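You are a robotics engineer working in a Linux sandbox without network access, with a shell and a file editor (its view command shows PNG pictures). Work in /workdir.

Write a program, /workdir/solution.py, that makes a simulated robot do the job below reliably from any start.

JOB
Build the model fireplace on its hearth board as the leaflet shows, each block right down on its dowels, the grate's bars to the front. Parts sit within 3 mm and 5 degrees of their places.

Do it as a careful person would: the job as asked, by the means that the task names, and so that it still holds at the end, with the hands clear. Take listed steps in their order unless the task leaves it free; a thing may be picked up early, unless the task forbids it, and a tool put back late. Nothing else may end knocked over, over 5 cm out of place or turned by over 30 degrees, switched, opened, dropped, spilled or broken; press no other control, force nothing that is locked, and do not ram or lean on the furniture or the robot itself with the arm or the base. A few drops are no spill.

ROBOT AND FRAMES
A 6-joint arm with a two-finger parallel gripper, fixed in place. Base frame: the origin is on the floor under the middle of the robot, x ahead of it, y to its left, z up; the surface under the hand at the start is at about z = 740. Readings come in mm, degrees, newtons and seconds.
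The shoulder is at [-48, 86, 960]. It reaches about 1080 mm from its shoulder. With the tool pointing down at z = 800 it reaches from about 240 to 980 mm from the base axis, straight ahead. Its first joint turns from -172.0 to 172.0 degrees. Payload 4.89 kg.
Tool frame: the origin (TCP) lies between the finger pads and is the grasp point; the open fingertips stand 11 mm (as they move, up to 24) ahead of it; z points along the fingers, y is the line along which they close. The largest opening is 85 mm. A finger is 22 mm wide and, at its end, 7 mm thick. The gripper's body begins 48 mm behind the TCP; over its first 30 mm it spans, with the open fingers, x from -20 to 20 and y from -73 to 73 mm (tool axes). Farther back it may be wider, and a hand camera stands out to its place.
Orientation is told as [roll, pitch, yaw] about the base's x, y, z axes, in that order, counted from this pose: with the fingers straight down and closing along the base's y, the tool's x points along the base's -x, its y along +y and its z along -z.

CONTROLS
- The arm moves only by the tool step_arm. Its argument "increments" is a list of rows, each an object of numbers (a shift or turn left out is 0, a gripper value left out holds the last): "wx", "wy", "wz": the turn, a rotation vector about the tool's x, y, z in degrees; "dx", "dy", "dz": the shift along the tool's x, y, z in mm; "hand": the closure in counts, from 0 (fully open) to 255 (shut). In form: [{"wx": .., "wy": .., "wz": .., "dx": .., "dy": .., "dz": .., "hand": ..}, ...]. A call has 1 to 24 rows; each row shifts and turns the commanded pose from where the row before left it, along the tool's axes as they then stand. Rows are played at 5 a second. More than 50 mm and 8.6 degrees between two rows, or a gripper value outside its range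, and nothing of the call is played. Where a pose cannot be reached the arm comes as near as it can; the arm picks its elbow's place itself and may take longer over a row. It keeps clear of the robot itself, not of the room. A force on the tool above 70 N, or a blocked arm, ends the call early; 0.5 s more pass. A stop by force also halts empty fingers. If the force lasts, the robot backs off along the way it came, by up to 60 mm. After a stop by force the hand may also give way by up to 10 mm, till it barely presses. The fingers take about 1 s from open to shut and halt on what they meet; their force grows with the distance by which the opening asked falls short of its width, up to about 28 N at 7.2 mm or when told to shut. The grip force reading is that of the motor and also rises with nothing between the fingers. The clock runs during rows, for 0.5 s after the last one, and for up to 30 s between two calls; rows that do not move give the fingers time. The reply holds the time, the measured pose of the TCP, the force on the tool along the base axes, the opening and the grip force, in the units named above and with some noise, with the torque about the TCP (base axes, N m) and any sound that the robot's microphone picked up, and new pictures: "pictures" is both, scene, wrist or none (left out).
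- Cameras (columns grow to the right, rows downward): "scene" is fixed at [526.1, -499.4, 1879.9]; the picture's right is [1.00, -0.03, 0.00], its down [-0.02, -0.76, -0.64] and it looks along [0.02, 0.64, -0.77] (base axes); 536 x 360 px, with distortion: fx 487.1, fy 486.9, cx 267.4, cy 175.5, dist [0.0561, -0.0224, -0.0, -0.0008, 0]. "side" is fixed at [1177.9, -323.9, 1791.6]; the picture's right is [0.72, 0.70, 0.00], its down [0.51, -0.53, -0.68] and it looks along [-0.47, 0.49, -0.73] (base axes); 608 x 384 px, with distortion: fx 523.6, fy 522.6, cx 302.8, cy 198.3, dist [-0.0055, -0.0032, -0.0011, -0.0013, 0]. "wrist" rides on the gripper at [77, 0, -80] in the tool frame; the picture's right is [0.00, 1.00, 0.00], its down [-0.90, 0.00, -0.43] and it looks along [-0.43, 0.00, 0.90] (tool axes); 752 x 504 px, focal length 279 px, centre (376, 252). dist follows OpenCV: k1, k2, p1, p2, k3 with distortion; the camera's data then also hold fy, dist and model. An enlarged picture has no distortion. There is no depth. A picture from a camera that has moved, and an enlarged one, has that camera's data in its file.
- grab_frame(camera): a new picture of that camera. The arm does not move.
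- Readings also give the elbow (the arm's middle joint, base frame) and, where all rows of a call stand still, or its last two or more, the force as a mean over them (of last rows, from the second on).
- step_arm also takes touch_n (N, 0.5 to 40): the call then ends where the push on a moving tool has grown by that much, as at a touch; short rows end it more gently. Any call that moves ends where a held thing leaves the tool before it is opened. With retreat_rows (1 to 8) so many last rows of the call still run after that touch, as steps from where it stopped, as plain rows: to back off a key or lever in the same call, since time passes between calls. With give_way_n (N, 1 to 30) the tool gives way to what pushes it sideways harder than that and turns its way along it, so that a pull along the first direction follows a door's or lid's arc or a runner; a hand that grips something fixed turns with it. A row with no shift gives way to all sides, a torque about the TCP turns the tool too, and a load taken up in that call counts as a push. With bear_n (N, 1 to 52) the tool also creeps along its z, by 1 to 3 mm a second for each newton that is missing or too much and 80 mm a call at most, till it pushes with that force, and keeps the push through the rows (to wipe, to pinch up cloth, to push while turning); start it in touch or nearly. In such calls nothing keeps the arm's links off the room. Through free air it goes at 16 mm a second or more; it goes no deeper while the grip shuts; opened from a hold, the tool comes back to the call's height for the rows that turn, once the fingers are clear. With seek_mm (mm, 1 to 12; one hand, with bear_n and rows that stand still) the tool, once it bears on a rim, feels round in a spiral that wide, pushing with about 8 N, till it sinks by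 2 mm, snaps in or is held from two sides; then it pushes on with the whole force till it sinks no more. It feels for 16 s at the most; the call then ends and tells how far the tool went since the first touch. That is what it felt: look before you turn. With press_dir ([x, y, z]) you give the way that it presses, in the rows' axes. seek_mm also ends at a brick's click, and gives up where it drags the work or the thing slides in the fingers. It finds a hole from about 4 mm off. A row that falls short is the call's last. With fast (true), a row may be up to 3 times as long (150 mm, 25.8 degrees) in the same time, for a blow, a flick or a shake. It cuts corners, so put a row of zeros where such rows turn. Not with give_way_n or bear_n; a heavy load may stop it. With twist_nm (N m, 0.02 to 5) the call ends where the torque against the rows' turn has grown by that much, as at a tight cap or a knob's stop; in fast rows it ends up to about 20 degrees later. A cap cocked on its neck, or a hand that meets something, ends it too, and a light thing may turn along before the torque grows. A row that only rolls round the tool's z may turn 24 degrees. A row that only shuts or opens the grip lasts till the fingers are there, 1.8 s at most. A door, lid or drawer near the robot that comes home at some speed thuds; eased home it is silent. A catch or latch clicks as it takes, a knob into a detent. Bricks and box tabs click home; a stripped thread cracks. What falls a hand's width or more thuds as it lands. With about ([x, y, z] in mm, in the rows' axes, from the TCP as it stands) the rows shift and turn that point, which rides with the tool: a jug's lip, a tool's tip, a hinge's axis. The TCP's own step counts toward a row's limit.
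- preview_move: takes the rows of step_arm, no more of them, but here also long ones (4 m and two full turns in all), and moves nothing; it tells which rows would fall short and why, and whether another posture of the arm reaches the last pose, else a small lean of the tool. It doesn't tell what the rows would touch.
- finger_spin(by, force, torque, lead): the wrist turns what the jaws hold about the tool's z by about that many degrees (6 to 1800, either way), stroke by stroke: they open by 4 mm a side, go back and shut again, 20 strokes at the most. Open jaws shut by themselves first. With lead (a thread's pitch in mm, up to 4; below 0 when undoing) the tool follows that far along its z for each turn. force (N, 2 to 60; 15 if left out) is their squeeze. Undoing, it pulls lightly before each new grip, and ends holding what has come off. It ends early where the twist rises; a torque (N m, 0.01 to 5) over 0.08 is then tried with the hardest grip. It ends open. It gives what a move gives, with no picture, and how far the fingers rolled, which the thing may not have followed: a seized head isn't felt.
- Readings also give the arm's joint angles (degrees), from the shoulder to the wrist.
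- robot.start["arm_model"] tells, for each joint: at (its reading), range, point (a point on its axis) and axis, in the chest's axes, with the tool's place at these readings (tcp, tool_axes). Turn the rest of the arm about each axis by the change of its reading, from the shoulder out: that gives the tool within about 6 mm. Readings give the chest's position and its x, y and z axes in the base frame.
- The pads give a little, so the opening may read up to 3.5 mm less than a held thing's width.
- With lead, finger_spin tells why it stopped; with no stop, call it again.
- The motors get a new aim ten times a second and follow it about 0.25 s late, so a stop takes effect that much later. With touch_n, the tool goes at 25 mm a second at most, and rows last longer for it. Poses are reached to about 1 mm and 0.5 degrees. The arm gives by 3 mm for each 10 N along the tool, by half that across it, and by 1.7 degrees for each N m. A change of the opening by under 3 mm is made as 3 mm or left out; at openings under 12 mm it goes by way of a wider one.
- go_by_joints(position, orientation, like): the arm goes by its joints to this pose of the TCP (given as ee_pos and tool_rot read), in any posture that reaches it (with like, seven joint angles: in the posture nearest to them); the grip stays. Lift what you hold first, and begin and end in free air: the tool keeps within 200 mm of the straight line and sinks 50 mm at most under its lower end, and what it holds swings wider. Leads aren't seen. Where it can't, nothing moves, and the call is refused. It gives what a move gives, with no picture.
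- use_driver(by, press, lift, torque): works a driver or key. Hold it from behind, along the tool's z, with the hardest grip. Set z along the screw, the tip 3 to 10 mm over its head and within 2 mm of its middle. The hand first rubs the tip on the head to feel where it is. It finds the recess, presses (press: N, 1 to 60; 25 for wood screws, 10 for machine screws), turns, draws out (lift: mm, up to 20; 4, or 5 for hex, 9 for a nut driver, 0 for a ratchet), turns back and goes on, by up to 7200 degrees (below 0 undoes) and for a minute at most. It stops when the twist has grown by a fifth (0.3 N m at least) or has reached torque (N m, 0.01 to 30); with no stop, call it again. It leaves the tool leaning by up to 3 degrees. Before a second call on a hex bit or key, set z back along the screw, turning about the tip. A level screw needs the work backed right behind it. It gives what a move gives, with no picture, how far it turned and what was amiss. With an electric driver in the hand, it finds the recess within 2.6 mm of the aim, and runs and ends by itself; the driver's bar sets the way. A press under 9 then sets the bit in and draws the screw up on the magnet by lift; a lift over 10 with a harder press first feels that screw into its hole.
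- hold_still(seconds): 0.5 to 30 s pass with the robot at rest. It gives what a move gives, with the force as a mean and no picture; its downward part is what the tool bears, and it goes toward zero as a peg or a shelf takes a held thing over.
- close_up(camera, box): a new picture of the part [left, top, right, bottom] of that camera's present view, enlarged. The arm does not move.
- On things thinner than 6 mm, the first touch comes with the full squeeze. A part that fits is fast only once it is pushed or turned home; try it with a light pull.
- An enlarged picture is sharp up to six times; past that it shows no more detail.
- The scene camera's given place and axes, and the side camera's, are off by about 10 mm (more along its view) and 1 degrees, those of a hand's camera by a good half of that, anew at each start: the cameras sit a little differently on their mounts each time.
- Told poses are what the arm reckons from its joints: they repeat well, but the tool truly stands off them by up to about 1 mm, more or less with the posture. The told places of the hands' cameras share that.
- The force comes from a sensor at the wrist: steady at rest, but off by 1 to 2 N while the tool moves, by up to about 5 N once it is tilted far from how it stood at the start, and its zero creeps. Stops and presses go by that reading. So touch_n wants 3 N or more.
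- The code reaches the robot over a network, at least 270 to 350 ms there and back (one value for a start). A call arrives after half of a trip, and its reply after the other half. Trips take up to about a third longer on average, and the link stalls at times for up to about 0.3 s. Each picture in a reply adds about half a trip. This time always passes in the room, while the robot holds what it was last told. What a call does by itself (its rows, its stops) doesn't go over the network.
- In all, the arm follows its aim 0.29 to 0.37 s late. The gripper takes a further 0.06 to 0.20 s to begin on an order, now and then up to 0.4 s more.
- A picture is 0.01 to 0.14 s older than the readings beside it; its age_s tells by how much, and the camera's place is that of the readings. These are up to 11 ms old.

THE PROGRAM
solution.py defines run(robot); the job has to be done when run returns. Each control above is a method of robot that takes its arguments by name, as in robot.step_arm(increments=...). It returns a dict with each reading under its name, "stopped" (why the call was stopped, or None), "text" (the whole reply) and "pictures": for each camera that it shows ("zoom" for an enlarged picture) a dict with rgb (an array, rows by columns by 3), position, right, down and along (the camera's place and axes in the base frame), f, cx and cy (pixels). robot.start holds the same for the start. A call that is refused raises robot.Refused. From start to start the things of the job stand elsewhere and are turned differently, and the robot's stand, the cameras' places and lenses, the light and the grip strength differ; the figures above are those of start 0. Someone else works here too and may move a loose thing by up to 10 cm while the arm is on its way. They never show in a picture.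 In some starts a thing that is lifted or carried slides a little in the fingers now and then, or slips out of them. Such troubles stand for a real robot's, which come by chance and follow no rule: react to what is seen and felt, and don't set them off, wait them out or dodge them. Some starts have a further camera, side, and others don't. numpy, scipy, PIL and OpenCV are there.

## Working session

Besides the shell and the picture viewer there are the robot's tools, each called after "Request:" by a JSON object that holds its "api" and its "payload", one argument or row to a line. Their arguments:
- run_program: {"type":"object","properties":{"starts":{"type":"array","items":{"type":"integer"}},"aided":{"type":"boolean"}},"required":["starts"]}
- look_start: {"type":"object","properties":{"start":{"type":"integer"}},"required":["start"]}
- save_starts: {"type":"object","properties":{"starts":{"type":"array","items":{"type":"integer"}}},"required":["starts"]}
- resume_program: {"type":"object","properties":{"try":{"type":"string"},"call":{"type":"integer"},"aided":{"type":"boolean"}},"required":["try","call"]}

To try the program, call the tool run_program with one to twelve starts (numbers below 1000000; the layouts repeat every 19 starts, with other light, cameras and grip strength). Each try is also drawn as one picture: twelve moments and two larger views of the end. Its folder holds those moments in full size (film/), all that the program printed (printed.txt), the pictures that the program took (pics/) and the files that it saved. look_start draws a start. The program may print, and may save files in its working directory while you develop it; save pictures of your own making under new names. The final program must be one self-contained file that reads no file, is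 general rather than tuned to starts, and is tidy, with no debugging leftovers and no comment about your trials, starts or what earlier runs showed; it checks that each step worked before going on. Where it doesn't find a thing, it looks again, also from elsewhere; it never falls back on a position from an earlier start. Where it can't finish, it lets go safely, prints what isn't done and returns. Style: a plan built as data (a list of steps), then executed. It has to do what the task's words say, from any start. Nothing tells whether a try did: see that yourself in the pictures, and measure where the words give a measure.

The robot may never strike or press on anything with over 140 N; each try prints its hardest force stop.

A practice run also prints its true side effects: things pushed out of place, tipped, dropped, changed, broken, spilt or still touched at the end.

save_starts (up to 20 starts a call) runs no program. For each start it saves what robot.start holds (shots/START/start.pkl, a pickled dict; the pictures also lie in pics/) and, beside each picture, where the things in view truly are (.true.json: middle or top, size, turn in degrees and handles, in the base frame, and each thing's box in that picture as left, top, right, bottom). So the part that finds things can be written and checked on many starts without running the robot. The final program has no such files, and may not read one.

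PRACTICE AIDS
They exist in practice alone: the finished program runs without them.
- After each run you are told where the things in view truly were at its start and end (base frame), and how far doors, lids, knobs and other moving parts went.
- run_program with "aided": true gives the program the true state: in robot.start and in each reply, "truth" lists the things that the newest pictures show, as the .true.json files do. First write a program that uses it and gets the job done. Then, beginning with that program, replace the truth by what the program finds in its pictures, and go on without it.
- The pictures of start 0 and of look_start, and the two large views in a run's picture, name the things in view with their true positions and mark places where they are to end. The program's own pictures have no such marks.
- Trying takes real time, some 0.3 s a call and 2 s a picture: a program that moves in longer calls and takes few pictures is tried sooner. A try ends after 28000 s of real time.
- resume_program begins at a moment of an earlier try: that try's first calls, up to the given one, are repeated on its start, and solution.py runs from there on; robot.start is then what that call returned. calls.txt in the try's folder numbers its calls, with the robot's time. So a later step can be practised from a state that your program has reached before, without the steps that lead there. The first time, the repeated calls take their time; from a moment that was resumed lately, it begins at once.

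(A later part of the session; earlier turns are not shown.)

View /workdir/tmp/a.png

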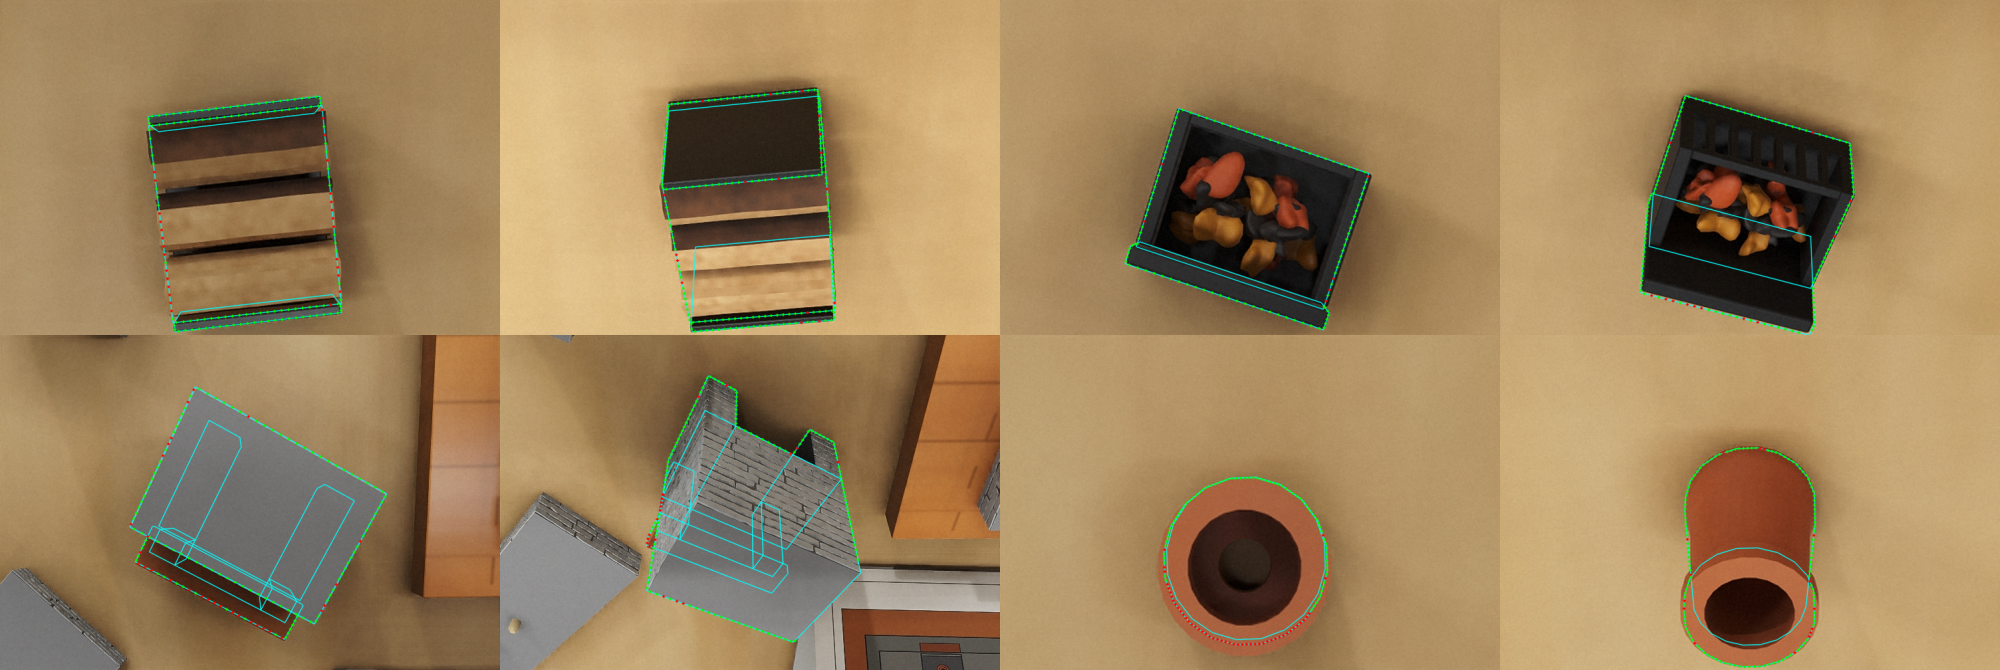

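```bash
cd /workdir && ls -la . src tmp && cat build.sh && wc -l src/*
```

```text
.:
total 56
drwxr-xr-x  9 agent agent  4096 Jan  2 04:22 .
drwxr-xr-x 22 root  root   4096 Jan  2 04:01 ..
drwxr-xr-x  2 agent agent  4096 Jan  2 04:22 __pycache__
-rwxr-xr-x  1 agent agent    82 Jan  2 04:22 build.sh
drwxr-xr-x  2 agent agent  4096 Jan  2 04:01 pics
drwxr-xr-x 15 agent agent  4096 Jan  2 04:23 runs
drwxr-xr-x 21 agent agent  4096 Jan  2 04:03 shots
-rw-r--r--  1 agent agent 10385 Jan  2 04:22 solution.py
drwxr-xr-x  2 agent agent  4096 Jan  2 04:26 src
drwxr-xr-x  3 agent agent  4096 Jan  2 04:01 start0
drwxr-xr-x  2 agent agent  4096 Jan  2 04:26 tmp

src:
total 44
drwxr-xr-x 2 agent agent  4096 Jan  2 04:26 .
drwxr-xr-x 9 agent agent  4096 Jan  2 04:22 ..
-rw-r--r-- 1 agent agent   629 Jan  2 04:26 00_head.py
-rw-r--r-- 1 agent agent  2573 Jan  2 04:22 10_geom.py
-rw-r--r-- 1 agent agent  5726 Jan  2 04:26 20_parts.py
-rw-r--r-- 1 agent agent  5594 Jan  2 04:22 30_arm.py
-rw-r--r-- 1 agent agent 10751 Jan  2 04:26 40_vision.py

tmp:
total 23108
drwxr-xr-x 2 agent agent    4096 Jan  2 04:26 .
drwxr-xr-x 9 agent agent    4096 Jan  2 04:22 ..
-rw-r--r-- 1 agent agent   25273 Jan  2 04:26 _all.py
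-rw-r--r-- 1 agent agent 1777091 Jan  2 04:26 a.png
-rw-r--r-- 1 agent agent 1492206 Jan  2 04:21 a2.png
-rw-r--r-- 1 agent agent 1664458 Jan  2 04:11 b.png
-rw-r--r-- 1 agent agent    1764 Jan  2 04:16 ba.py
-rw-r--r-- 1 agent agent    2301 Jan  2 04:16 ba2.py
-rw-r--r-- 1 agent agent    1523 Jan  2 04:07 base.py
-rw-r--r-- 1 agent agent    1646 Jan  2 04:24 col.py
-rw-r--r-- 1 agent agent    1626 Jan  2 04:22 collect.py
-rw-r--r-- 1 agent agent    1639 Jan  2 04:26 dev.py
-rw-r--r-- 1 agent agent     585 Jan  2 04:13 h1.py
-rw-r--r-- 1 agent agent    1665 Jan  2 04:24 hull0.py
-rw-r--r-- 1 agent agent  106602 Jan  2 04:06 lay.png
-rw-r--r-- 1 agent agent    1652 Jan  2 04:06 lay.py
-rw-r--r-- 1 agent agent 1783292 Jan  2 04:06 m0.png
-rw-r--r-- 1 agent agent 1706920 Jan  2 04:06 m1.png
-rw-r--r-- 1 agent agent 2038467 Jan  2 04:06 m2.png
-rw-r--r-- 1 agent agent    1775 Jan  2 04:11 mos.py
-rw-r--r-- 1 agent agent    1044 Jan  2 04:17 ov.py
-rw-r--r-- 1 agent agent 1114657 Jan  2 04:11 panel1.png
-rw-r--r-- 1 agent agent  918657 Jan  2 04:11 panel10.png
-rw-r--r-- 1 agent agent 1084313 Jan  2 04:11 panel11.png
-rw-r--r-- 1 agent agent  894475 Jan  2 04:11 panel12.png
-rw-r--r-- 1 agent agent 1219863 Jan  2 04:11 panel2.png
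-rw-r--r-- 1 agent agent 1190539 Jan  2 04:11 panel3.png
-rw-r--r-- 1 agent agent 1196302 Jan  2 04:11 panel4.png
-rw-r--r-- 1 agent agent 1164693 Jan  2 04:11 panel5.png
-rw-r--r-- 1 agent agent 1126511 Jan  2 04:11 panel6.png
-rw-r--r-- 1 agent agent 1094010 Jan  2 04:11 panel7.png
-rw-r--r-- 1 agent agent 1031143 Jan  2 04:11 panel8.png
-rw-r--r-- 1 agent agent  920387 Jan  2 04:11 panel9.png
-rw-r--r-- 1 agent agent     960 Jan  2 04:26 t1.py
-rw-r--r-- 1 agent agent    3137 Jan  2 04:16 vis.py
-rw-r--r-- 1 agent agent     316 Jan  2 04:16 x5.pkl
#!/bin/sh
cat src/[0-9]*.py $1 > solution.py && python3 -m py_compile solution.py
   24 src/00_head.py
   94 src/10_geom.py
  151 src/20_parts.py
  133 src/30_arm.py
  248 src/40_vision.py
  650 total
```

```bash
cd /workdir && cat src/00_head.py src/10_geom.py src/20_parts.py
```

```text
"""Build the model fireplace on its hearth board, in the order of the leaflet.

Lengths are in mm and angles in degrees; a pose is a 4 x 4 matrix. Everything is found
with the wrist camera, whose mount is first calibrated on the hearth board.
"""
import itertools
from dataclasses import dataclass, field

import cv2
import numpy as np
from scipy import ndimage
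from scipy.optimize import least_squares
from scipy.spatial import ConvexHull
from scipy.spatial.transform import Rotation


class Trouble(Exception):
    """A step did not go as it should."""


class Dropped(Trouble):
    """The held part has left the fingers."""


# ---------------------------------------------------------------- geometry

def pose(x=0.0, y=0.0, z=0.0, rx=0.0, ry=0.0, rz=0.0):
    """A shift and a rotation vector as a pose."""
    t = np.eye(4)
    t[:3, :3] = cv2.Rodrigues(np.radians([float(rx), float(ry), float(rz)]))[0]
    t[:3, 3] = x, y, z
    return t


def numbers(t):
    """The shift and the rotation vector of a pose."""
    return np.r_[t[:3, 3], Rotation.from_matrix(t[:3, :3]).as_rotvec(degrees=True)]


def inverse(t):
    back = np.eye(4)
    back[:3, :3] = t[:3, :3].T
    back[:3, 3] = -t[:3, :3].T @ t[:3, 3]
    return back


def apply(t, points):
    return np.asarray(points, float) @ t[:3, :3].T + t[:3, 3]


def moved(t, shift):
    """The pose shifted along the base axes."""
    t = t.copy()
    t[:3, 3] += shift
    return t


def raised(t, height):
    return moved(t, [0.0, 0.0, height])


def heading(vector):
    return float(np.degrees(np.arctan2(vector[1], vector[0])))


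def wrapped(angle):
    return (angle + 180.0) % 360.0 - 180.0


def unit(vector):
    return vector / np.maximum(np.linalg.norm(vector, axis=-1, keepdims=True), 1e-9)


def apart(a, b):
    """The distance and the angle between two poses."""
    d = numbers(inverse(a) @ b)
    return float(np.linalg.norm(d[:3])), float(np.linalg.norm(d[3:]))


def box(x0, x1, y0, y1, z0, z1):
    return np.array([[x0, y0, z0], [x1, y1, z1]], float)


def block(length, width, height):
    return box(-length / 2, length / 2, -width / 2, width / 2, 0, height)


def corners(b):
    return np.array(list(itertools.product(*b.T)))


def skin(b, spacing):
    """Points all over the faces of a box."""
    axes = [np.linspace(lo, hi, max(2, int(np.ceil((hi - lo) / spacing)) + 1)) for lo, hi in b.T]
    points = np.stack(np.meshgrid(*axes), -1).reshape(-1, 3)
    return points[((points == b[0]) | (points == b[1])).any(1)]


def box_distance(b, points):
    """How far points lie outside a box; negative within it."""
    d = np.maximum(b[0] - points, points - b[1])
    return np.linalg.norm(np.maximum(d, 0), axis=-1) + np.minimum(d.max(-1), 0)


DOWN = np.diag([-1.0, 1.0, -1.0, 1.0])


def tool_pose(position, yaw, pitch=0.0, roll=0.0):
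    """Fingers down and the camera facing along yaw; pitch swings the fingers that way."""
    return pose(*position, rz=yaw) @ pose(ry=-pitch) @ pose(rx=roll) @ DOWN


def tool_angles(t):
    """The yaw, pitch and roll that tool_pose takes."""
    roll, pitch, yaw = Rotation.from_matrix((t @ DOWN)[:3, :3]).as_euler("xyz", degrees=True)
    return np.array([yaw, -pitch, roll])


# ---------------------------------------------------------------- the kit

DOWEL = 7.0
SLAB_TOP = 37.0

# Each finish as yellowness, redness and brightness, counted from the table's wood.
FINISH = {
    "table": (0.0, 0.0, 0.0), "dowel": (0.0, 0.0, 0.0), "board": (0.15, 0.13, -0.15),
    "stone": (-0.32, 0.0, -0.15), "slate": (-0.37, 0.0, -0.65), "soot": (-0.32, 0.0, -0.95),
    "iron": (-0.28, 0.0, -1.5), "clay": (0.1, 0.42, -0.7), "log": (0.03, 0.08, -0.5),
    "paper": (-0.29, 0.0, 0.15), "hand": (-0.28, 0.0, -1.5),
}


class Solid:
    """A convex piece of one finish."""

    def __init__(self, finish, points):
        self.finish = finish
        self.points = np.asarray(points, float)
        self.planes = np.unique(ConvexHull(self.points).equations.round(5), axis=0)
        self.box = np.array([self.points.min(0), self.points.max(0)])

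    def hit(self, origin, rays):
        """How far along each ray the piece is met; inf for a miss."""
        gap = -(self.planes[:, :3] @ origin + self.planes[:, 3])
        slope = rays @ self.planes[:, :3].T
        with np.errstate(divide="ignore", invalid="ignore"):
            along = gap / slope
        enter = np.where(slope < 0, along, 0).max(1)
        leave = np.where(slope >= 0, along, np.inf).min(1)
        return np.where(enter < leave, enter, np.inf)


def cuboid(finish, *limits):
    return Solid(finish, corners(box(*limits)))


def turned(finish, profile, x=0.0, y=0.0, z=0.0, sides=12):
    angles = np.arange(sides) * 2 * np.pi / sides
    return Solid(finish, [(x + r * np.cos(a), y + r * np.sin(a), z + h)
                          for r, h in profile for a in angles])


def dowels(places, z):
    return [turned("dowel", [(2.55, 0), (2.55, 4.8), (1.4, DOWEL)], x, y, z) for x, y in places]


@dataclass(eq=False)
class Kind:
    """A part, in its own frame: the origin is under its middle, and its front faces -y."""

    name: str
    size: tuple
    solids: list
    turns: tuple = (0, 180)
    pegged: bool = True

    def __post_init__(self):
        self.body = block(*self.size)
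        self.points = np.vstack([s.points for s in self.solids])


def masonry(name, length, width, height, pegs=()):
    """A brick block; its facing stands a little proud of its body."""
    x, y = length / 2 + 0.3, width / 2 + 0.2
    return Kind(name, (length, width, height),
                [cuboid("stone", -x, x, -y, y, 0, height)] + dowels([(p, 0) for p in pegs], height))


HEARTH = Kind("hearth board", (270, 135, 20), [
    cuboid("board", -135, 135, -67.5, 67.5, 0, 20),
    cuboid("stone", -104.7, 104.7, -28.0, 49.5, 20, SLAB_TOP),
    cuboid("soot", -16, 16, 5.7, 33.7, SLAB_TOP - 0.1, SLAB_TOP + 0.05),
] + dowels([(s * x, y) for s in (-1, 1) for x, y in
            [(76.2, 6.7), (76.2, 38.7), (40.0, 42.2), (22.5, 15.7)]], SLAB_TOP), turns=(0,))
GRATE = Kind("fire grate", (26, 20, 13), [
    cuboid("iron", -12.7, 12.7, -10, 8, 0, 12.6), cuboid("iron", -13, 13, 7.8, 10, 0, 21),
], turns=(0,), pegged=False)
RACK = Kind("log rack", (30, 24, 21), [
    cuboid("log", -13.8, 13.8, -12.2, 12.2, 0, 20),
    cuboid("iron", -15, -13.8, -12, 12, 0, 21), cuboid("iron", 13.8, 15, -12, 12, 0, 21),
], turns=(0,), pegged=False)
BREAST = Kind("chimney breast", (56, 39, 77), [
    cuboid("stone", -28.2, 28.2, -19.6, 19.6, 26, 77),
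    cuboid("stone", -28.2, -16.5, -19.6, 19.6, 0, 26), cuboid("stone", 16.5, 28.2, -19.6, 19.6, 0, 26),
    cuboid("stone", -26, -16.5, -28, -19.6, 0, 36), cuboid("stone", 16.5, 26, -28, -19.6, 0, 36),
    cuboid("stone", -16.5, 16.5, -28, -19.6, 26, 36), cuboid("clay", -28, 28, -32.5, -19.6, 36, 41),
], turns=(0,))
PIER = masonry("brick pier", 20, 53, 77, [0])
PANEL = masonry("wall panel", 131, 14, 77)
LINTEL = masonry("lintel", 172.3, 53.3, 15, [-14, 14])
WIDE = masonry("wide chimney block", 56, 48, 55.5, [-14, 14])
SLIM = masonry("slim chimney block", 46, 32, 56, [-14, 14])
COPING = Kind("chimney coping", (56, 42, 12),
              [cuboid("slate", -28, 28, -21, 21, 0, 12)] + dowels([(0, 0)], 12))
POT = Kind("chimney pot", (17, 17, 23), [
    turned("clay", [(8.5, 0), (8.5, 3), (7.3, 8), (7.0, 20)], sides=20),
    turned("clay", [(8.0, 20), (8.0, 23)], sides=20),
], turns=tuple(range(0, 360, 15)))
LEAFLET = Kind("leaflet", (420, 136, 290), [
    Solid("paper", [(x, y, z) for x in (-210, 210) for y, z in [(-68, 0), (25, 288), (30, 288), (68, 0)]]),
], turns=(0,))


@dataclass(eq=False)
class Thing:
    """A part where it stands."""

    kind: Kind
    pose: np.ndarray

    @property
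    def middle(self):
        return apply(self.pose, self.kind.body.mean(0))

    @property
    def points(self):
        return apply(self.pose, self.kind.points)

    @property
    def upright(self):
        return self.pose[2, 2] > 0.99


@dataclass
class Step:
    """One part of the leaflet: its place in the hearth's frame and the steps that it rests on."""

    name: str
    kind: Kind
    place: tuple
    on: tuple = ()


PLAN = [
    Step("grate", GRATE, (0, 19.7, SLAB_TOP)),
    Step("left log rack", RACK, (-47.2, 15.7, SLAB_TOP)),
    Step("right log rack", RACK, (47.2, 15.7, SLAB_TOP)),
    Step("chimney breast", BREAST, (0, 15.7, SLAB_TOP)),
    Step("left pier", PIER, (-76.2, 22.7, SLAB_TOP)),
    Step("right pier", PIER, (76.2, 22.7, SLAB_TOP)),
    Step("wall panel", PANEL, (0, 42.2, SLAB_TOP)),
    Step("lintel", LINTEL, (0, 22.7, SLAB_TOP + 77), on=("left pier", "right pier")),
    Step("wide block", WIDE, (0, 22.7, SLAB_TOP + 92), on=("lintel",)),
    Step("slim block", SLIM, (0, 22.7, SLAB_TOP + 147.5), on=("wide block",)),
    Step("coping", COPING, (0, 22.7, SLAB_TOP + 203.5), on=("slim block",)),
    Step("pot", POT, (0, 22.7, SLAB_TOP + 215.5), on=("coping",)),
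]
```

```bash
cd /workdir && cat src/30_arm.py src/40_vision.py
```

```text
# ---------------------------------------------------------------- the arm

OPEN = 85.2
CAMERA = np.array([76.0, 0.0, -81.0])


def tip_length(width):
    """How far the fingertips stand ahead of the TCP at an opening."""
    return float(np.interp(width, [0, 18, 35, 45, 55, 65, 75, OPEN],
                           [24.0, 24.3, 23.2, 21.9, 20.0, 17.7, 14.7, 11.0]))


class Kinematics:
    """Closed-form posture of the arm, with its lengths taken from the robot's own model."""

    def __init__(self, start):
        model = start["arm_model"]
        points = np.array(model["point"]) + start["chest position"]
        across = np.array(model["axis"][1])

        def span(a, b):
            return np.linalg.norm(np.cross(points[a] - points[b], across))

        self.origin = points[0]
        self.upper, self.fore, self.link = span(1, 3), span(3, 4), span(4, 6)
        self.offset = (points[5] - points[0]) @ across
        self.tool = (np.array(start["ee_pos"]) - points[5]) @ np.array(model["axis"][6])
        self.link = np.linalg.norm(np.cross(points[5] - points[4], across))
        self.link = max(self.link, abs((points[6] - points[4]) @ np.array(model["axis"][5])))
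        self.roll_limit = model["range"][6][1] - 3.0

    def posture(self, t):
        """The last joint's angle and the places of the wrist and elbow; None if out of reach."""
        wrist = t[:3, 3] - self.tool * t[:3, 2]
        rel = wrist - self.origin
        radius = np.hypot(rel[0], rel[1])
        if radius < 2 * self.offset:
            return None
        turn = np.arctan2(rel[1], rel[0]) - np.arcsin(self.offset / radius)
        across = np.array([-np.sin(turn), np.cos(turn), 0.0])
        if abs(across @ t[:3, 2]) > 0.87:
            return None
        link = unit(np.cross(t[:3, 2], across))
        knuckle = wrist - self.link * link
        reach = knuckle - self.offset * across - self.origin
        length = np.linalg.norm(reach)
        roll = np.degrees(np.arctan2(link @ t[:3, 1], -link @ t[:3, 0]))
        if not 280 < length < self.upper + self.fore - 5 or abs(roll) > self.roll_limit:
            return None
        along = (self.upper ** 2 - self.fore ** 2 + length ** 2) / (2 * length)
        elbow = self.origin + (along * reach + np.sqrt(self.upper ** 2 - along ** 2)
                               * np.cross(reach, across)) / length
        return dict(turn=np.degrees(turn), roll=roll, wrist=wrist, knuckle=knuckle,
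                    across=across, elbow=elbow, forearm=self.origin + reach)

    def sweep(self, a, b, step=40.0, turn=7.5):
        """Poses from a to b, turning the way that the last joint allows; None if out of reach."""
        ends = [self.posture(a), self.posture(b)]
        if ends[1] is None:
            return None
        first, last = tool_angles(a), tool_angles(b)
        change = wrapped(last - first)
        if ends[0] is not None:
            wanted = (ends[1]["turn"] - ends[1]["roll"]) - (ends[0]["turn"] - ends[0]["roll"])
            change[0] = wanted + wrapped(change[0] - wanted)
        shift = b[:3, 3] - a[:3, 3]
        count = int(max(np.linalg.norm(shift) / step, np.abs(change).sum() / turn)) + 1
        path = [tool_pose(a[:3, 3] + shift * k / count, *(first + change * k / count))
                for k in range(1, count + 1)]
        return path if all(self.posture(t) for t in path) else None


class Arm:
    """Turns poses into rows, and keeps track of the commanded pose and of the grip."""

    def __init__(self, robot):
        self.robot = robot
        self.kinematics = Kinematics(robot.start)
        self.reading = robot.start
        self.aim = self.at
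        self.holding = False

    @property
    def at(self):
        roll, pitch, yaw = self.reading["tool_rot"]
        return tool_pose(self.reading["ee_pos"], yaw, -pitch, roll)

    @property
    def width(self):
        return self.reading["width"]

    def _call(self, rows, **options):
        try:
            self.reading = self.robot.step_arm(increments=rows, **options)
        except self.robot.Refused as refusal:
            raise Trouble(f"a move was refused: {refusal}") from refusal
        return self.reading["stopped"]

    def play(self, path, **options):
        """Go through the poses. Returns why the arm stopped early, or None."""
        for first in range(0, len(path), 24):
            chunk = path[first:first + 24]
            steps = [numbers(inverse(a) @ b) for a, b in zip([self.aim] + chunk, chunk)]
            travel = sum(np.linalg.norm(s[:3]) for s in steps)
            rows = [dict(zip(("dx", "dy", "dz", "wx", "wy", "wz"), map(float, s))) for s in steps]
            stopped = self._call(rows, **options)
            if stopped or apart(chunk[-1], self.at)[0] > 12:
                self.aim = self.at
                return stopped or "the arm fell short"
            drift = numbers(inverse(chunk[-1]) @ self.at)
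            self.aim = chunk[-1] @ pose(*(drift * min(0.4, travel / 300)))
        return None

    def line(self, target, step=40.0):
        path = self.kinematics.sweep(self.aim, target, step)
        if path is None:
            raise Trouble("a pose is out of reach")
        return path

    def follow(self, path):
        """Go through poses in free air."""
        stopped = self.play(path)
        if stopped:
            raise Trouble(stopped)

    def go(self, target, step=40.0):
        self.follow(self.line(target, step))

    def set_width(self, width):
        counts = int(np.clip(round((OPEN - width) * 255 / OPEN), 0, 255))
        self._call([dict(hand=counts)])


# ---------------------------------------------------------------- pictures

COLOUR_SCALE = np.array([0.1, 0.09, 0.4], np.float32)


def log_colour(rgb, blur=0.8):
    logs = np.log(cv2.GaussianBlur(rgb.astype(np.float32), (0, 0), blur) + 8)
    yellow = logs[..., 1] - logs[..., 2]
    return np.dstack([yellow, logs[..., 0] - logs[..., 1] - 0.42 * yellow, logs[..., 1]])


def disc(size):
    return cv2.getStructuringElement(cv2.MORPH_ELLIPSE, (size, size))


@dataclass
class Camera:
    """What is learnt about the wrist camera: its mount's error, its lens and the table's colour."""

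    mount: np.ndarray = field(default_factory=lambda: np.eye(4))
    zoom: float = 1.0
    wood: np.ndarray = None

    def learn_wood(self, pictures):
        colours = np.vstack([log_colour(p["rgb"])[::4, ::4].reshape(-1, 3) for p in pictures])
        wood = (colours[:, 0] > 0.22) & (np.abs(colours[:, 1]) < 0.13) & (colours[:, 2] > 4.3)
        if wood.mean() < 0.02:
            raise Trouble("the table is not in sight")
        self.wood = np.median(colours[wood], axis=0)


class View:
    """A wrist picture, with the hand as it stood."""

    def __init__(self, camera, picture, hand=None):
        self.camera = camera
        self.hand = hand
        self.focal = picture["f"]
        self.centre = np.array([picture["cx"], picture["cy"]]) - 0.5
        self.shape = np.array(picture["rgb"].shape[1::-1])
        left, _, right = np.linalg.svd(np.stack([picture[k] for k in ("right", "down", "along")], 1))
        self.told = pose(*picture["position"])
        self.told[:3, :3] = left @ right
        self.colour = (log_colour(picture["rgb"]) - camera.wood).astype(np.float32)

    @property
    def pose(self):
        return self.told @ self.camera.mount

    def pixels(self, points):
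        seen = apply(inverse(self.pose), points)
        return seen[..., :2] / np.maximum(seen[..., 2:], 1.0) * self.focal * self.camera.zoom + self.centre

    def rays(self, pixels):
        flat = (pixels - self.centre) / (self.focal * self.camera.zoom)
        return unit(np.c_[flat, np.ones(len(flat))]) @ self.pose[:3, :3].T

    def shows(self, pixels, border=0):
        return ((pixels >= border) & (pixels <= self.shape - 1 - border)).all(-1)

    def scale(self, point):
        """Pixels to a mm at a point."""
        return self.focal / max(apply(inverse(self.pose), point)[2], 1.0)

    @staticmethod
    def sample(image, pixels, outside=0):
        grid = pixels.reshape(len(pixels), -1, 2).astype(np.float32)
        found = cv2.remap(image, grid, None, cv2.INTER_LINEAR, borderValue=(outside,) * 4)
        return found.reshape(pixels.shape[:-1] + image.shape[2:])

    def bare_table(self):
        """The pixels that show the table top."""
        yellow, red, light = cv2.split(self.colour)
        wood = (np.abs(yellow) < 0.12) & (np.abs(red) < 0.06) & (light > -0.7)
        if wood.mean() > 0.1:
            yellow, red, light = (c - np.median(c[wood]) for c in (yellow, red, light))
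        size = 2 * int(self.focal / 90) + 1
        groove = cv2.morphologyEx(light, cv2.MORPH_BLACKHAT, disc(size + 2))
        other = (yellow < -0.12) | (red > 0.13) | (light < -0.95) | (groove > 0.2)
        return 1 - cv2.morphologyEx(other.astype(np.uint8), cv2.MORPH_CLOSE, disc(size))

    def cast(self, pixels, things):
        """The solid that each pixel shows (None for the background)."""
        rays = self.rays(pixels)
        nearest = np.full(len(rays), np.inf)
        solids = np.full(len(rays), None)
        low, high = pixels.min(0), pixels.max(0)
        for thing in things + ([self.hand] if self.hand else []):
            outline = self.pixels(thing.points)
            if (outline.max(0) < low).any() or (outline.min(0) > high).any():
                continue
            back = inverse(thing.pose)
            origin, turned_rays = apply(back, self.pose[:3, 3]), rays @ back[:3, :3].T
            for solid in thing.kind.solids:
                depth = solid.hit(origin, turned_rays)
                solids[depth < nearest] = solid
                nearest = np.minimum(nearest, depth)
        return solids


def finishes(solids):
    return np.array([s.finish if s else "table" for s in solids])


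def colours_of(names):
    return np.array([FINISH[n] for n in names], np.float32).reshape(-1, 3)


@dataclass
class Outline:
    """Points on a part's visible edges, and where the picture shows those edges."""

    view: View
    points: np.ndarray
    normals: np.ndarray
    contrast: np.ndarray
    marks: np.ndarray = None
    found: np.ndarray = None

    @classmethod
    def of(cls, view, thing, others, spacing=7.0):
        points, normals, owners = [], [], []
        for solid in thing.kind.solids:
            pixels = view.pixels(apply(thing.pose, solid.points))
            ring = cv2.convexHull(pixels.astype(np.float32), returnPoints=False)[:, 0]
            for a, b in zip(ring, np.roll(ring, -1)):
                along = pixels[b] - pixels[a]
                count = int(np.clip(np.linalg.norm(along) / spacing + 0.7, 0, 24))
                share = (np.arange(count)[:, None] + 0.5) / max(count, 1)
                points += list(solid.points[a] + share * (solid.points[b] - solid.points[a]))
                normals += [unit(np.array([along[1], -along[0]]))] * count
                owners += [solid] * count
        points, normals = np.reshape(points, (-1, 3)), np.reshape(normals, (-1, 2))
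        pixels = view.pixels(apply(thing.pose, points))
        keep = view.shows(pixels, 3)
        if not keep.any():
            return cls(view, points[keep], normals[keep], points[keep])
        inner, outer = np.split(view.cast(np.vstack([pixels - 0.8 * normals, pixels + 1.5 * normals]),
                                          [thing] + others), 2)
        contrast = (colours_of(finishes(outer)) - colours_of(finishes(inner))) / COLOUR_SCALE
        keep &= (inner == np.array(owners)) & (finishes(outer) != "hand")
        keep &= np.linalg.norm(contrast, axis=1) > 1.2
        return cls(view, points[keep], normals[keep], contrast[keep])

    def search(self, at, reach):
        """Look along each normal for the change of colour that is due there."""
        pixels = self.view.pixels(apply(at, self.points))
        steps = np.arange(-np.ceil(reach) - 1, np.ceil(reach) + 1.5)
        tangents = self.normals[:, ::-1] * [1, -1]
        grid = (pixels[:, None, None] + steps[:, None, None] * self.normals[:, None, None]
                + np.array([-1.0, 0.0, 1.0])[:, None] * tangents[:, None, None])
        colour = View.sample(self.view.colour, grid, np.nan).mean(2) / COLOUR_SCALE
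        profile = np.einsum("nsc,nc->ns", colour, unit(self.contrast))
        rise = np.nan_to_num(profile[:, 2:] - profile[:, :-2])
        rise /= np.linalg.norm(self.contrast, axis=1, keepdims=True)
        best = np.argmax(rise * np.exp(-0.7 * (steps[1:-1] / reach) ** 2), axis=1)
        best = np.clip(best, 1, rise.shape[1] - 2)
        before, peak, after = (rise[np.arange(len(best)), best + k] for k in (-1, 0, 1))
        bend = np.minimum(before - 2 * peak + after, -1e-6)
        offset = steps[best + 1] + np.clip(0.5 * (before - after) / bend, -1, 1)
        self.marks = pixels + offset[:, None] * self.normals
        self.found = (peak > 0.12) & (peak >= before) & (peak >= after)

    def misfit(self, at):
        """How far the found edges lie from the part's edges, in pixels."""
        error = ((self.view.pixels(apply(at, self.points)) - self.marks) * self.normals).sum(1)
        return error[self.found]


def outlines(views, thing, others, reach):
    """The thing's outline in each view that shows it, sought within reach (mm)."""
    seen = [Outline.of(view, thing, others) for view in views]
    seen = [o for o in seen if len(o.points) >= 6]
    for outline in seen:
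        outline.search(thing.pose, max(reach * outline.view.scale(thing.middle), 2.5))
    return seen


def support(seen, thing, tolerance=0.5):
    """The share of the due edges that the pictures show within tolerance (mm)."""
    near = sum((np.abs(o.misfit(thing.pose)) < max(1.2, tolerance * o.view.scale(thing.middle))).sum()
               for o in seen)
    return near / max(sum(len(o.points) for o in seen), 12)


def solve(errors, spread, softness):
    """Robust Gauss-Newton for a few numbers, each held near zero by its spread."""
    values = np.zeros(len(spread))
    for _ in range(5):
        now = errors(values)
        slope = np.stack([(errors(values + step) - now) / 1e-3 for step in 1e-3 * np.eye(len(spread))], 1)
        weight = 1 / (softness ** 2 + now ** 2)
        hold = 1 / np.square(spread)
        values -= np.linalg.solve((slope.T * weight) @ slope + np.diag(hold),
                                  (slope.T * weight) @ now + hold * values)
    return values


ON_TABLE = (10, 10, 0, 0, 0, 15)


def fit(views, thing, others, reaches=(6, 3, 1.5, 0.8), freedom=ON_TABLE, axes=np.eye(3)):
    """The thing moved onto its edges in the views, and how well they bear it out.

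    freedom tells how far it may shift along and turn about the given axes.
    """
    free = np.flatnonzero(freedom)
    pivot = pose(*thing.middle)
    pivot[:3, :3] = axes
    held = inverse(pivot) @ thing.pose
    total = np.zeros(6)

    def placed(change):
        values = total.copy()
        values[free] += change
        return pivot @ pose(*values) @ held

    seen = []
    for reach in reaches:
        seen = outlines(views, thing, others, reach)
        if sum(o.found.sum() for o in seen) < 8:
            return thing, 0.0
        softness = max(0.5, reach * np.mean([o.view.scale(thing.middle) for o in seen]) / 4)
        total[free] += solve(lambda change: np.concatenate([o.misfit(placed(change)) for o in seen]),
                             np.array(freedom, float)[free], softness)
        thing = Thing(thing.kind, placed(0.0))
    return thing, support(seen, thing)


def calibrate(camera, views, hearth):
    """Fit the camera's mount and the hearth's pose to views from several sides."""
    seen = []
    for reach in (16, 10, 6, 3, 1.5, 1, 0.8):
        seen = outlines(views, hearth, [], reach)
        if len(seen) < 3:
            return hearth, 0.0
        mount, zoom, at = camera.mount, camera.zoom, hearth.pose

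        def errors(change):
            camera.mount, camera.zoom = mount @ pose(*change[:6]), zoom + change[6] / 100
            hearth.pose = at @ pose(*change[7:10], rz=change[10])
            return np.concatenate([o.misfit(hearth.pose) for o in seen])

        errors(solve(errors, [5, 5, 8, 0.6, 0.6, 0.6, 0.2 if reach < 3 else 1e-3, 10, 10, 5, 3],
                     max(0.5, reach / 2)))
    return hearth, support(seen, hearth)
```

```bash
cd /workdir && cat tmp/dev.py tmp/t1.py tmp/hull0.py tmp/collect.py tmp/lay.py; ls runs runs/007_start0 shots/0 shots/0/pics
```

```text
import pickle,sys,glob,json,time
_src=''.join(open(f).read() for f in sorted(glob.glob('/workdir/src/[0-9]*.py')))
exec(compile(_src,'/workdir/tmp/_all.py','exec')); open('/workdir/tmp/_all.py','w').write(_src)
np.set_printoptions(precision=2,suppress=True,linewidth=170)
load=lambda f:pickle.load(open(f,'rb'))
KINDS={'hearth board':HEARTH,'log rack':RACK,'brick pier':PIER,'fire grate':GRATE,'chimney breast':BREAST,'brick wall panel':PANEL,'brick lintel':LINTEL,'wide chimney block':WIDE,'slim chimney block':SLIM,'chimney coping':COPING,'chimney pot':POT,'leaflet':LEAFLET}
def true_things(T):
    out=[]
    for t in T:
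        if t['name'] in KINDS:
            p=pose(*t['centre'][:2],740,rz=t['yaw'])
            if t['name']=='chimney breast': p=p@pose(y=6.5)
            out.append(Thing(KINDS[t['name']],p))
    return out
def overlay(rgb,view,thing,others=[],wire=False):
    im=np.ascontiguousarray(rgb[...,::-1]).copy(); S=lambda q:tuple((q*16).astype(int))
    if wire:
        for s in thing.kind.solids:
            cv2.polylines(im,[(cv2.convexHull(view.pixels(apply(thing.pose,s.points)).astype('f4'))*16).astype(int)],True,(255,255,0),1,cv2.LINE_AA,4)
    for o in outlines([view],thing,others,0.8):
        for q,f in zip(view.pixels(apply(thing.pose,o.points)),o.found): cv2.circle(im,S(q),24,(0,255,0) if f else (0,0,255),-1,cv2.LINE_AA,4)
    return im
def sheet(ims,cols,name,w=None):
    if w: ims=[cv2.resize(i,(w,int(w*504/752)),interpolation=cv2.INTER_AREA) for i in ims]
    while len(ims)%cols: ims.append(ims[0]*0)
    cv2.imwrite(name,np.vstack([np.hstack(ims[j:j+cols]) for j in range(0,len(ims),cols)]))
exec(open('tmp/dev.py').read())
for s in (1,3,6,9,11,17,0):
    d=f'runs/007_start{s}/'; cam=Camera(); cam.learn_wood([load(d+f'fan{j}.pkl') for j in range(3)])
    V=[View(cam,load(d+f'cal{j}.pkl')) for j in range(6)]; T=true_things(load(d+'truth.pkl'))
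    t0=time.time(); h,q=calibrate(cam,V,Thing(HEARTH,T[0].pose@pose(4,-4,0,rz=2)))
    print(s,cam.wood,numbers(cam.mount),round(cam.zoom,4),numbers(inverse(T[0].pose)@h.pose),round(q,2),round(time.time()-t0,1))
T=true_things(json.load(open('shots/0/pics/000_scene.true.json'))['things']); ims=[]
for i in range(1,13):
    P=[load(f'runs/004_start0/p{i}_{j}.pkl') for j in (0,1)]; V=[View(cam,p) for p in P]; O=[t for t in T if t is not T[i]]
    t,q=fit(V,T[i],O,freedom=(10,10,3,0,0,15)); print(t.kind.name,numbers(inverse(T[i].pose)@t.pose),round(q,2),[round(fit([v],T[i],O)[1],2) for v in V])
    if i in(3,5,6,12): ims+=[overlay(p['rgb'],v,t,O,True) for p,v in zip(P,V)]
sheet(ims,4,'tmp/a.png',500)
import pickle,sys
exec(''.join(open(f'src/{f}.py').read() for f in('00_head','10_geom')))
def told(p):
    T=np.eye(4); U,_,V=np.linalg.svd(np.stack([p['right'],p['down'],p['along']],1)); T[:3,:3]=U@V; T[:3,3]=p['position']; return T
C=pose(0.22,-2.09,-11.8,0.29,0.09,-0.23)
def table_mask(p):
    im=cv2.GaussianBlur(p['rgb'].astype('f4'),(0,0),0.8)+8; L=np.log(im); a=L[...,0]-L[...,1]; b=L[...,1]-L[...,2]; g=L[...,1]
    m=(b>0.25)&(a<0.6*b)&(a>0.05); at,bt,gt=np.median(a[m]),np.median(b[m]),np.median(g[m])
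    red=(a-at)-0.42*(b-bt)
    k=cv2.getStructuringElement(cv2.MORPH_ELLIPSE,(11,11))
    groove=cv2.morphologyEx(g,cv2.MORPH_BLACKHAT,k)
    other=(b<bt-0.13)|(red>0.12)|(g<gt-0.9)|(groove>0.2)
    return ~cv2.morphologyEx(other.astype('u1'),cv2.MORPH_CLOSE,cv2.getStructuringElement(cv2.MORPH_ELLIPSE,(9,9))).astype(bool)
out=[]
for s in (0,):
    F=pose(591,389,740,rz=-45); X,Y=np.meshgrid(np.arange(-560,620,1.5),np.arange(-240,300,1.5)); H=np.zeros(X.shape); alive=np.ones(X.shape,bool)
    V=[pickle.load(open(f'runs/007_start{s}/{n}.pkl','rb')) for n in [f'sur{j}' for j in range(7)]+['fan0','fan1','fan2']]
    M=[table_mask(p).astype('u1') for p in V]
    for z in np.arange(3,130,4):
        P=apply(F,np.stack([X,Y,0*X+z],-1))
        for p,m in zip(V,M):
            Q=apply(inverse(told(p)@C),P); u=(Q[...,:2]/Q[...,2:]*p['f']*.996+[p['cx']-.5,p['cy']-.5]).astype('f4')
            alive&=cv2.remap(m,u[...,0],u[...,1],cv2.INTER_NEAREST)==0
        H[alive]=z
    out.append(cv2.applyColorMap((H*2).astype('u1')[::-1],cv2.COLORMAP_TURBO))
cv2.imwrite('tmp/a.png',cv2.resize(np.vstack(out),None,fx=2,fy=2,interpolation=cv2.INTER_NEAREST))
import pickle
def run(robot):
    arm=Arm(robot); k=arm.kinematics; print(k.__dict__, k.posture(arm.at), robot.start['joint angles'])
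    def snap(name,box=None):
        r=robot.close_up(camera='wrist',box=box) if box else robot.grab_frame(camera='wrist')
        pic=list(r['pictures'].values())[0]; pic['at']=arm.at; pickle.dump(pic,open(name+'.pkl','wb'))
    b=[t for t in robot.start['truth'] if t['name']=='hearth board'][0]; c=np.array(b['centre'])
    pickle.dump(robot.start['truth'],open('truth.pkl','wb'))
    arm.go(raised(arm.at,1100-arm.at[2,3]))
    for j,az in enumerate((0,30,60)):
        arm.go(tool_pose([560*np.cos(np.radians(az)),560*np.sin(np.radians(az)),1100],az)); snap(f'fan{j}')
    u=np.array([.7071,-.7071,0]); v=np.array([.7071,.7071,0])
    def reach(p,yaw,pitch):
        p=np.array(p,float)
        while k.posture(tool_pose(p,yaw,pitch)) is None or k.posture(tool_pose(p+unit(p*[1,1,0])*15,yaw,pitch)) is None: p[:2]*=0.99
        return tool_pose(p,yaw,pitch)
    j=0
    for du,yaw in [(-330,135),(-170,135),(-10,135),(10,-45),(170,-45),(330,-45),(460,-45)]:
        p=c+u*du+v*20; p[2]=1085
        arm.go(reach(p,yaw,0)); snap(f'sur{j}',[125,0,627,336]); j+=1
        print(np.round(apart(arm.aim,arm.at),2),k.posture(arm.at)['roll'],arm.reading['joint angles'])
    for j,(yaw,pitch,roll,dist) in enumerate([(0,-12,0,230),(80,0,0,220),(0,22,0,220),(-80,0,0,220),(0,0,20,230),(0,0,-20,230)]):
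        t=tool_pose([0,0,0],45+yaw,pitch,roll); look=t[:3,:3]@np.array([-0.2,0,0.98])
        t=moved(t,c+[0,0,15]-look*dist-t[:3,:3]@CAMERA)
        arm.go(t); snap(f'cal{j}',[125,0,627,336])
import json,pickle,glob,numpy as np,cv2
def things(i):
    T={}
    for f in glob.glob(f'shots/{i}/pics/*.true.json'):
        for t in json.load(open(f))['things']:
            if 'size' in t: T[(t['name'],tuple(t['centre']))]=t
    return list(T.values())
if __name__=='__main__':
    ims=[]
    for i in range(19):
        s=pickle.load(open(f'shots/{i}/start.pkl','rb'))
        T=things(i)
        im=np.full((330,400,3),255,np.uint8)
        P=lambda x,y:(int(x*0.3+10),int(270-y*0.3))
        cv2.circle(im,P(0,0),5,(0,0,0),-1); cv2.circle(im,P(60,0),int(920*.3),(200,200,200),1)
        for t in T:
            c=t['centre'];a=np.radians(t['yaw']);R=np.array([[np.cos(a),-np.sin(a)],[np.sin(a),np.cos(a)]])
            pts=[P(*(np.array(c[:2])+R@np.array([u*t['size'][0]/2,v*t['size'][1]/2]))) for u,v in[(-1,-1),(1,-1),(1,1),(-1,1)]]
            cv2.polylines(im,[np.array(pts)],True,(0,0,200) if t['name'] in('leaflet','hearth board') else (0,100,0),1)
        cv2.putText(im,str(i),(5,20),0,0.7,(0,0,0),2)
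        cv2.drawMarker(im,P(*s['ee_pos'][:2]),(255,0,0))
        ims.append(im)
        far=max((np.hypot(t['centre'][0]-60,t['centre'][1]),t['name']) for t in T)
        print(i,len(T),s['chest position'],list(s['pictures']),s['ee_pos'],s['tool_rot'],[ (t['name'][:4],t['centre'][:2],t['yaw']) for t in T if t['name'] in('leaflet','hearth board')],far[1],round(far[0]), s['pictures']['wrist']['f'],s['pictures']['wrist']['rgb'].shape, set(t['name'] for t in T if t['tilt']), set(t['foot_top_z'][0] for t in T))
    ims.append(np.zeros_like(im))
    cv2.imwrite('tmp/lay.png',np.vstack([np.hstack(ims[j:j+5]) for j in range(0,20,5)]))
runs:
002_start1
003_start0
004_start0
005_start0
006_start0
007_start0
007_start1
007_start11
007_start17
007_start3
007_start6
007_start7
007_start9

runs/007_start0:
cal0.pkl
cal1.pkl
cal2.pkl
cal3.pkl
cal4.pkl
cal5.pkl
calls.txt
fan0.pkl
fan1.pkl
fan2.pkl
film
film.png
pics
printed.txt
solution.py
sur0.pkl
sur1.pkl
sur2.pkl
sur3.pkl
sur4.pkl
sur5.pkl
sur6.pkl
truth.pkl

shots/0:
pics
start.pkl

shots/0/pics:
000_scene.json
000_scene.png
000_scene.true.json
000_side.json
000_side.png
000_side.true.json
000_wrist.json
000_wrist.png
000_wrist.true.json
```

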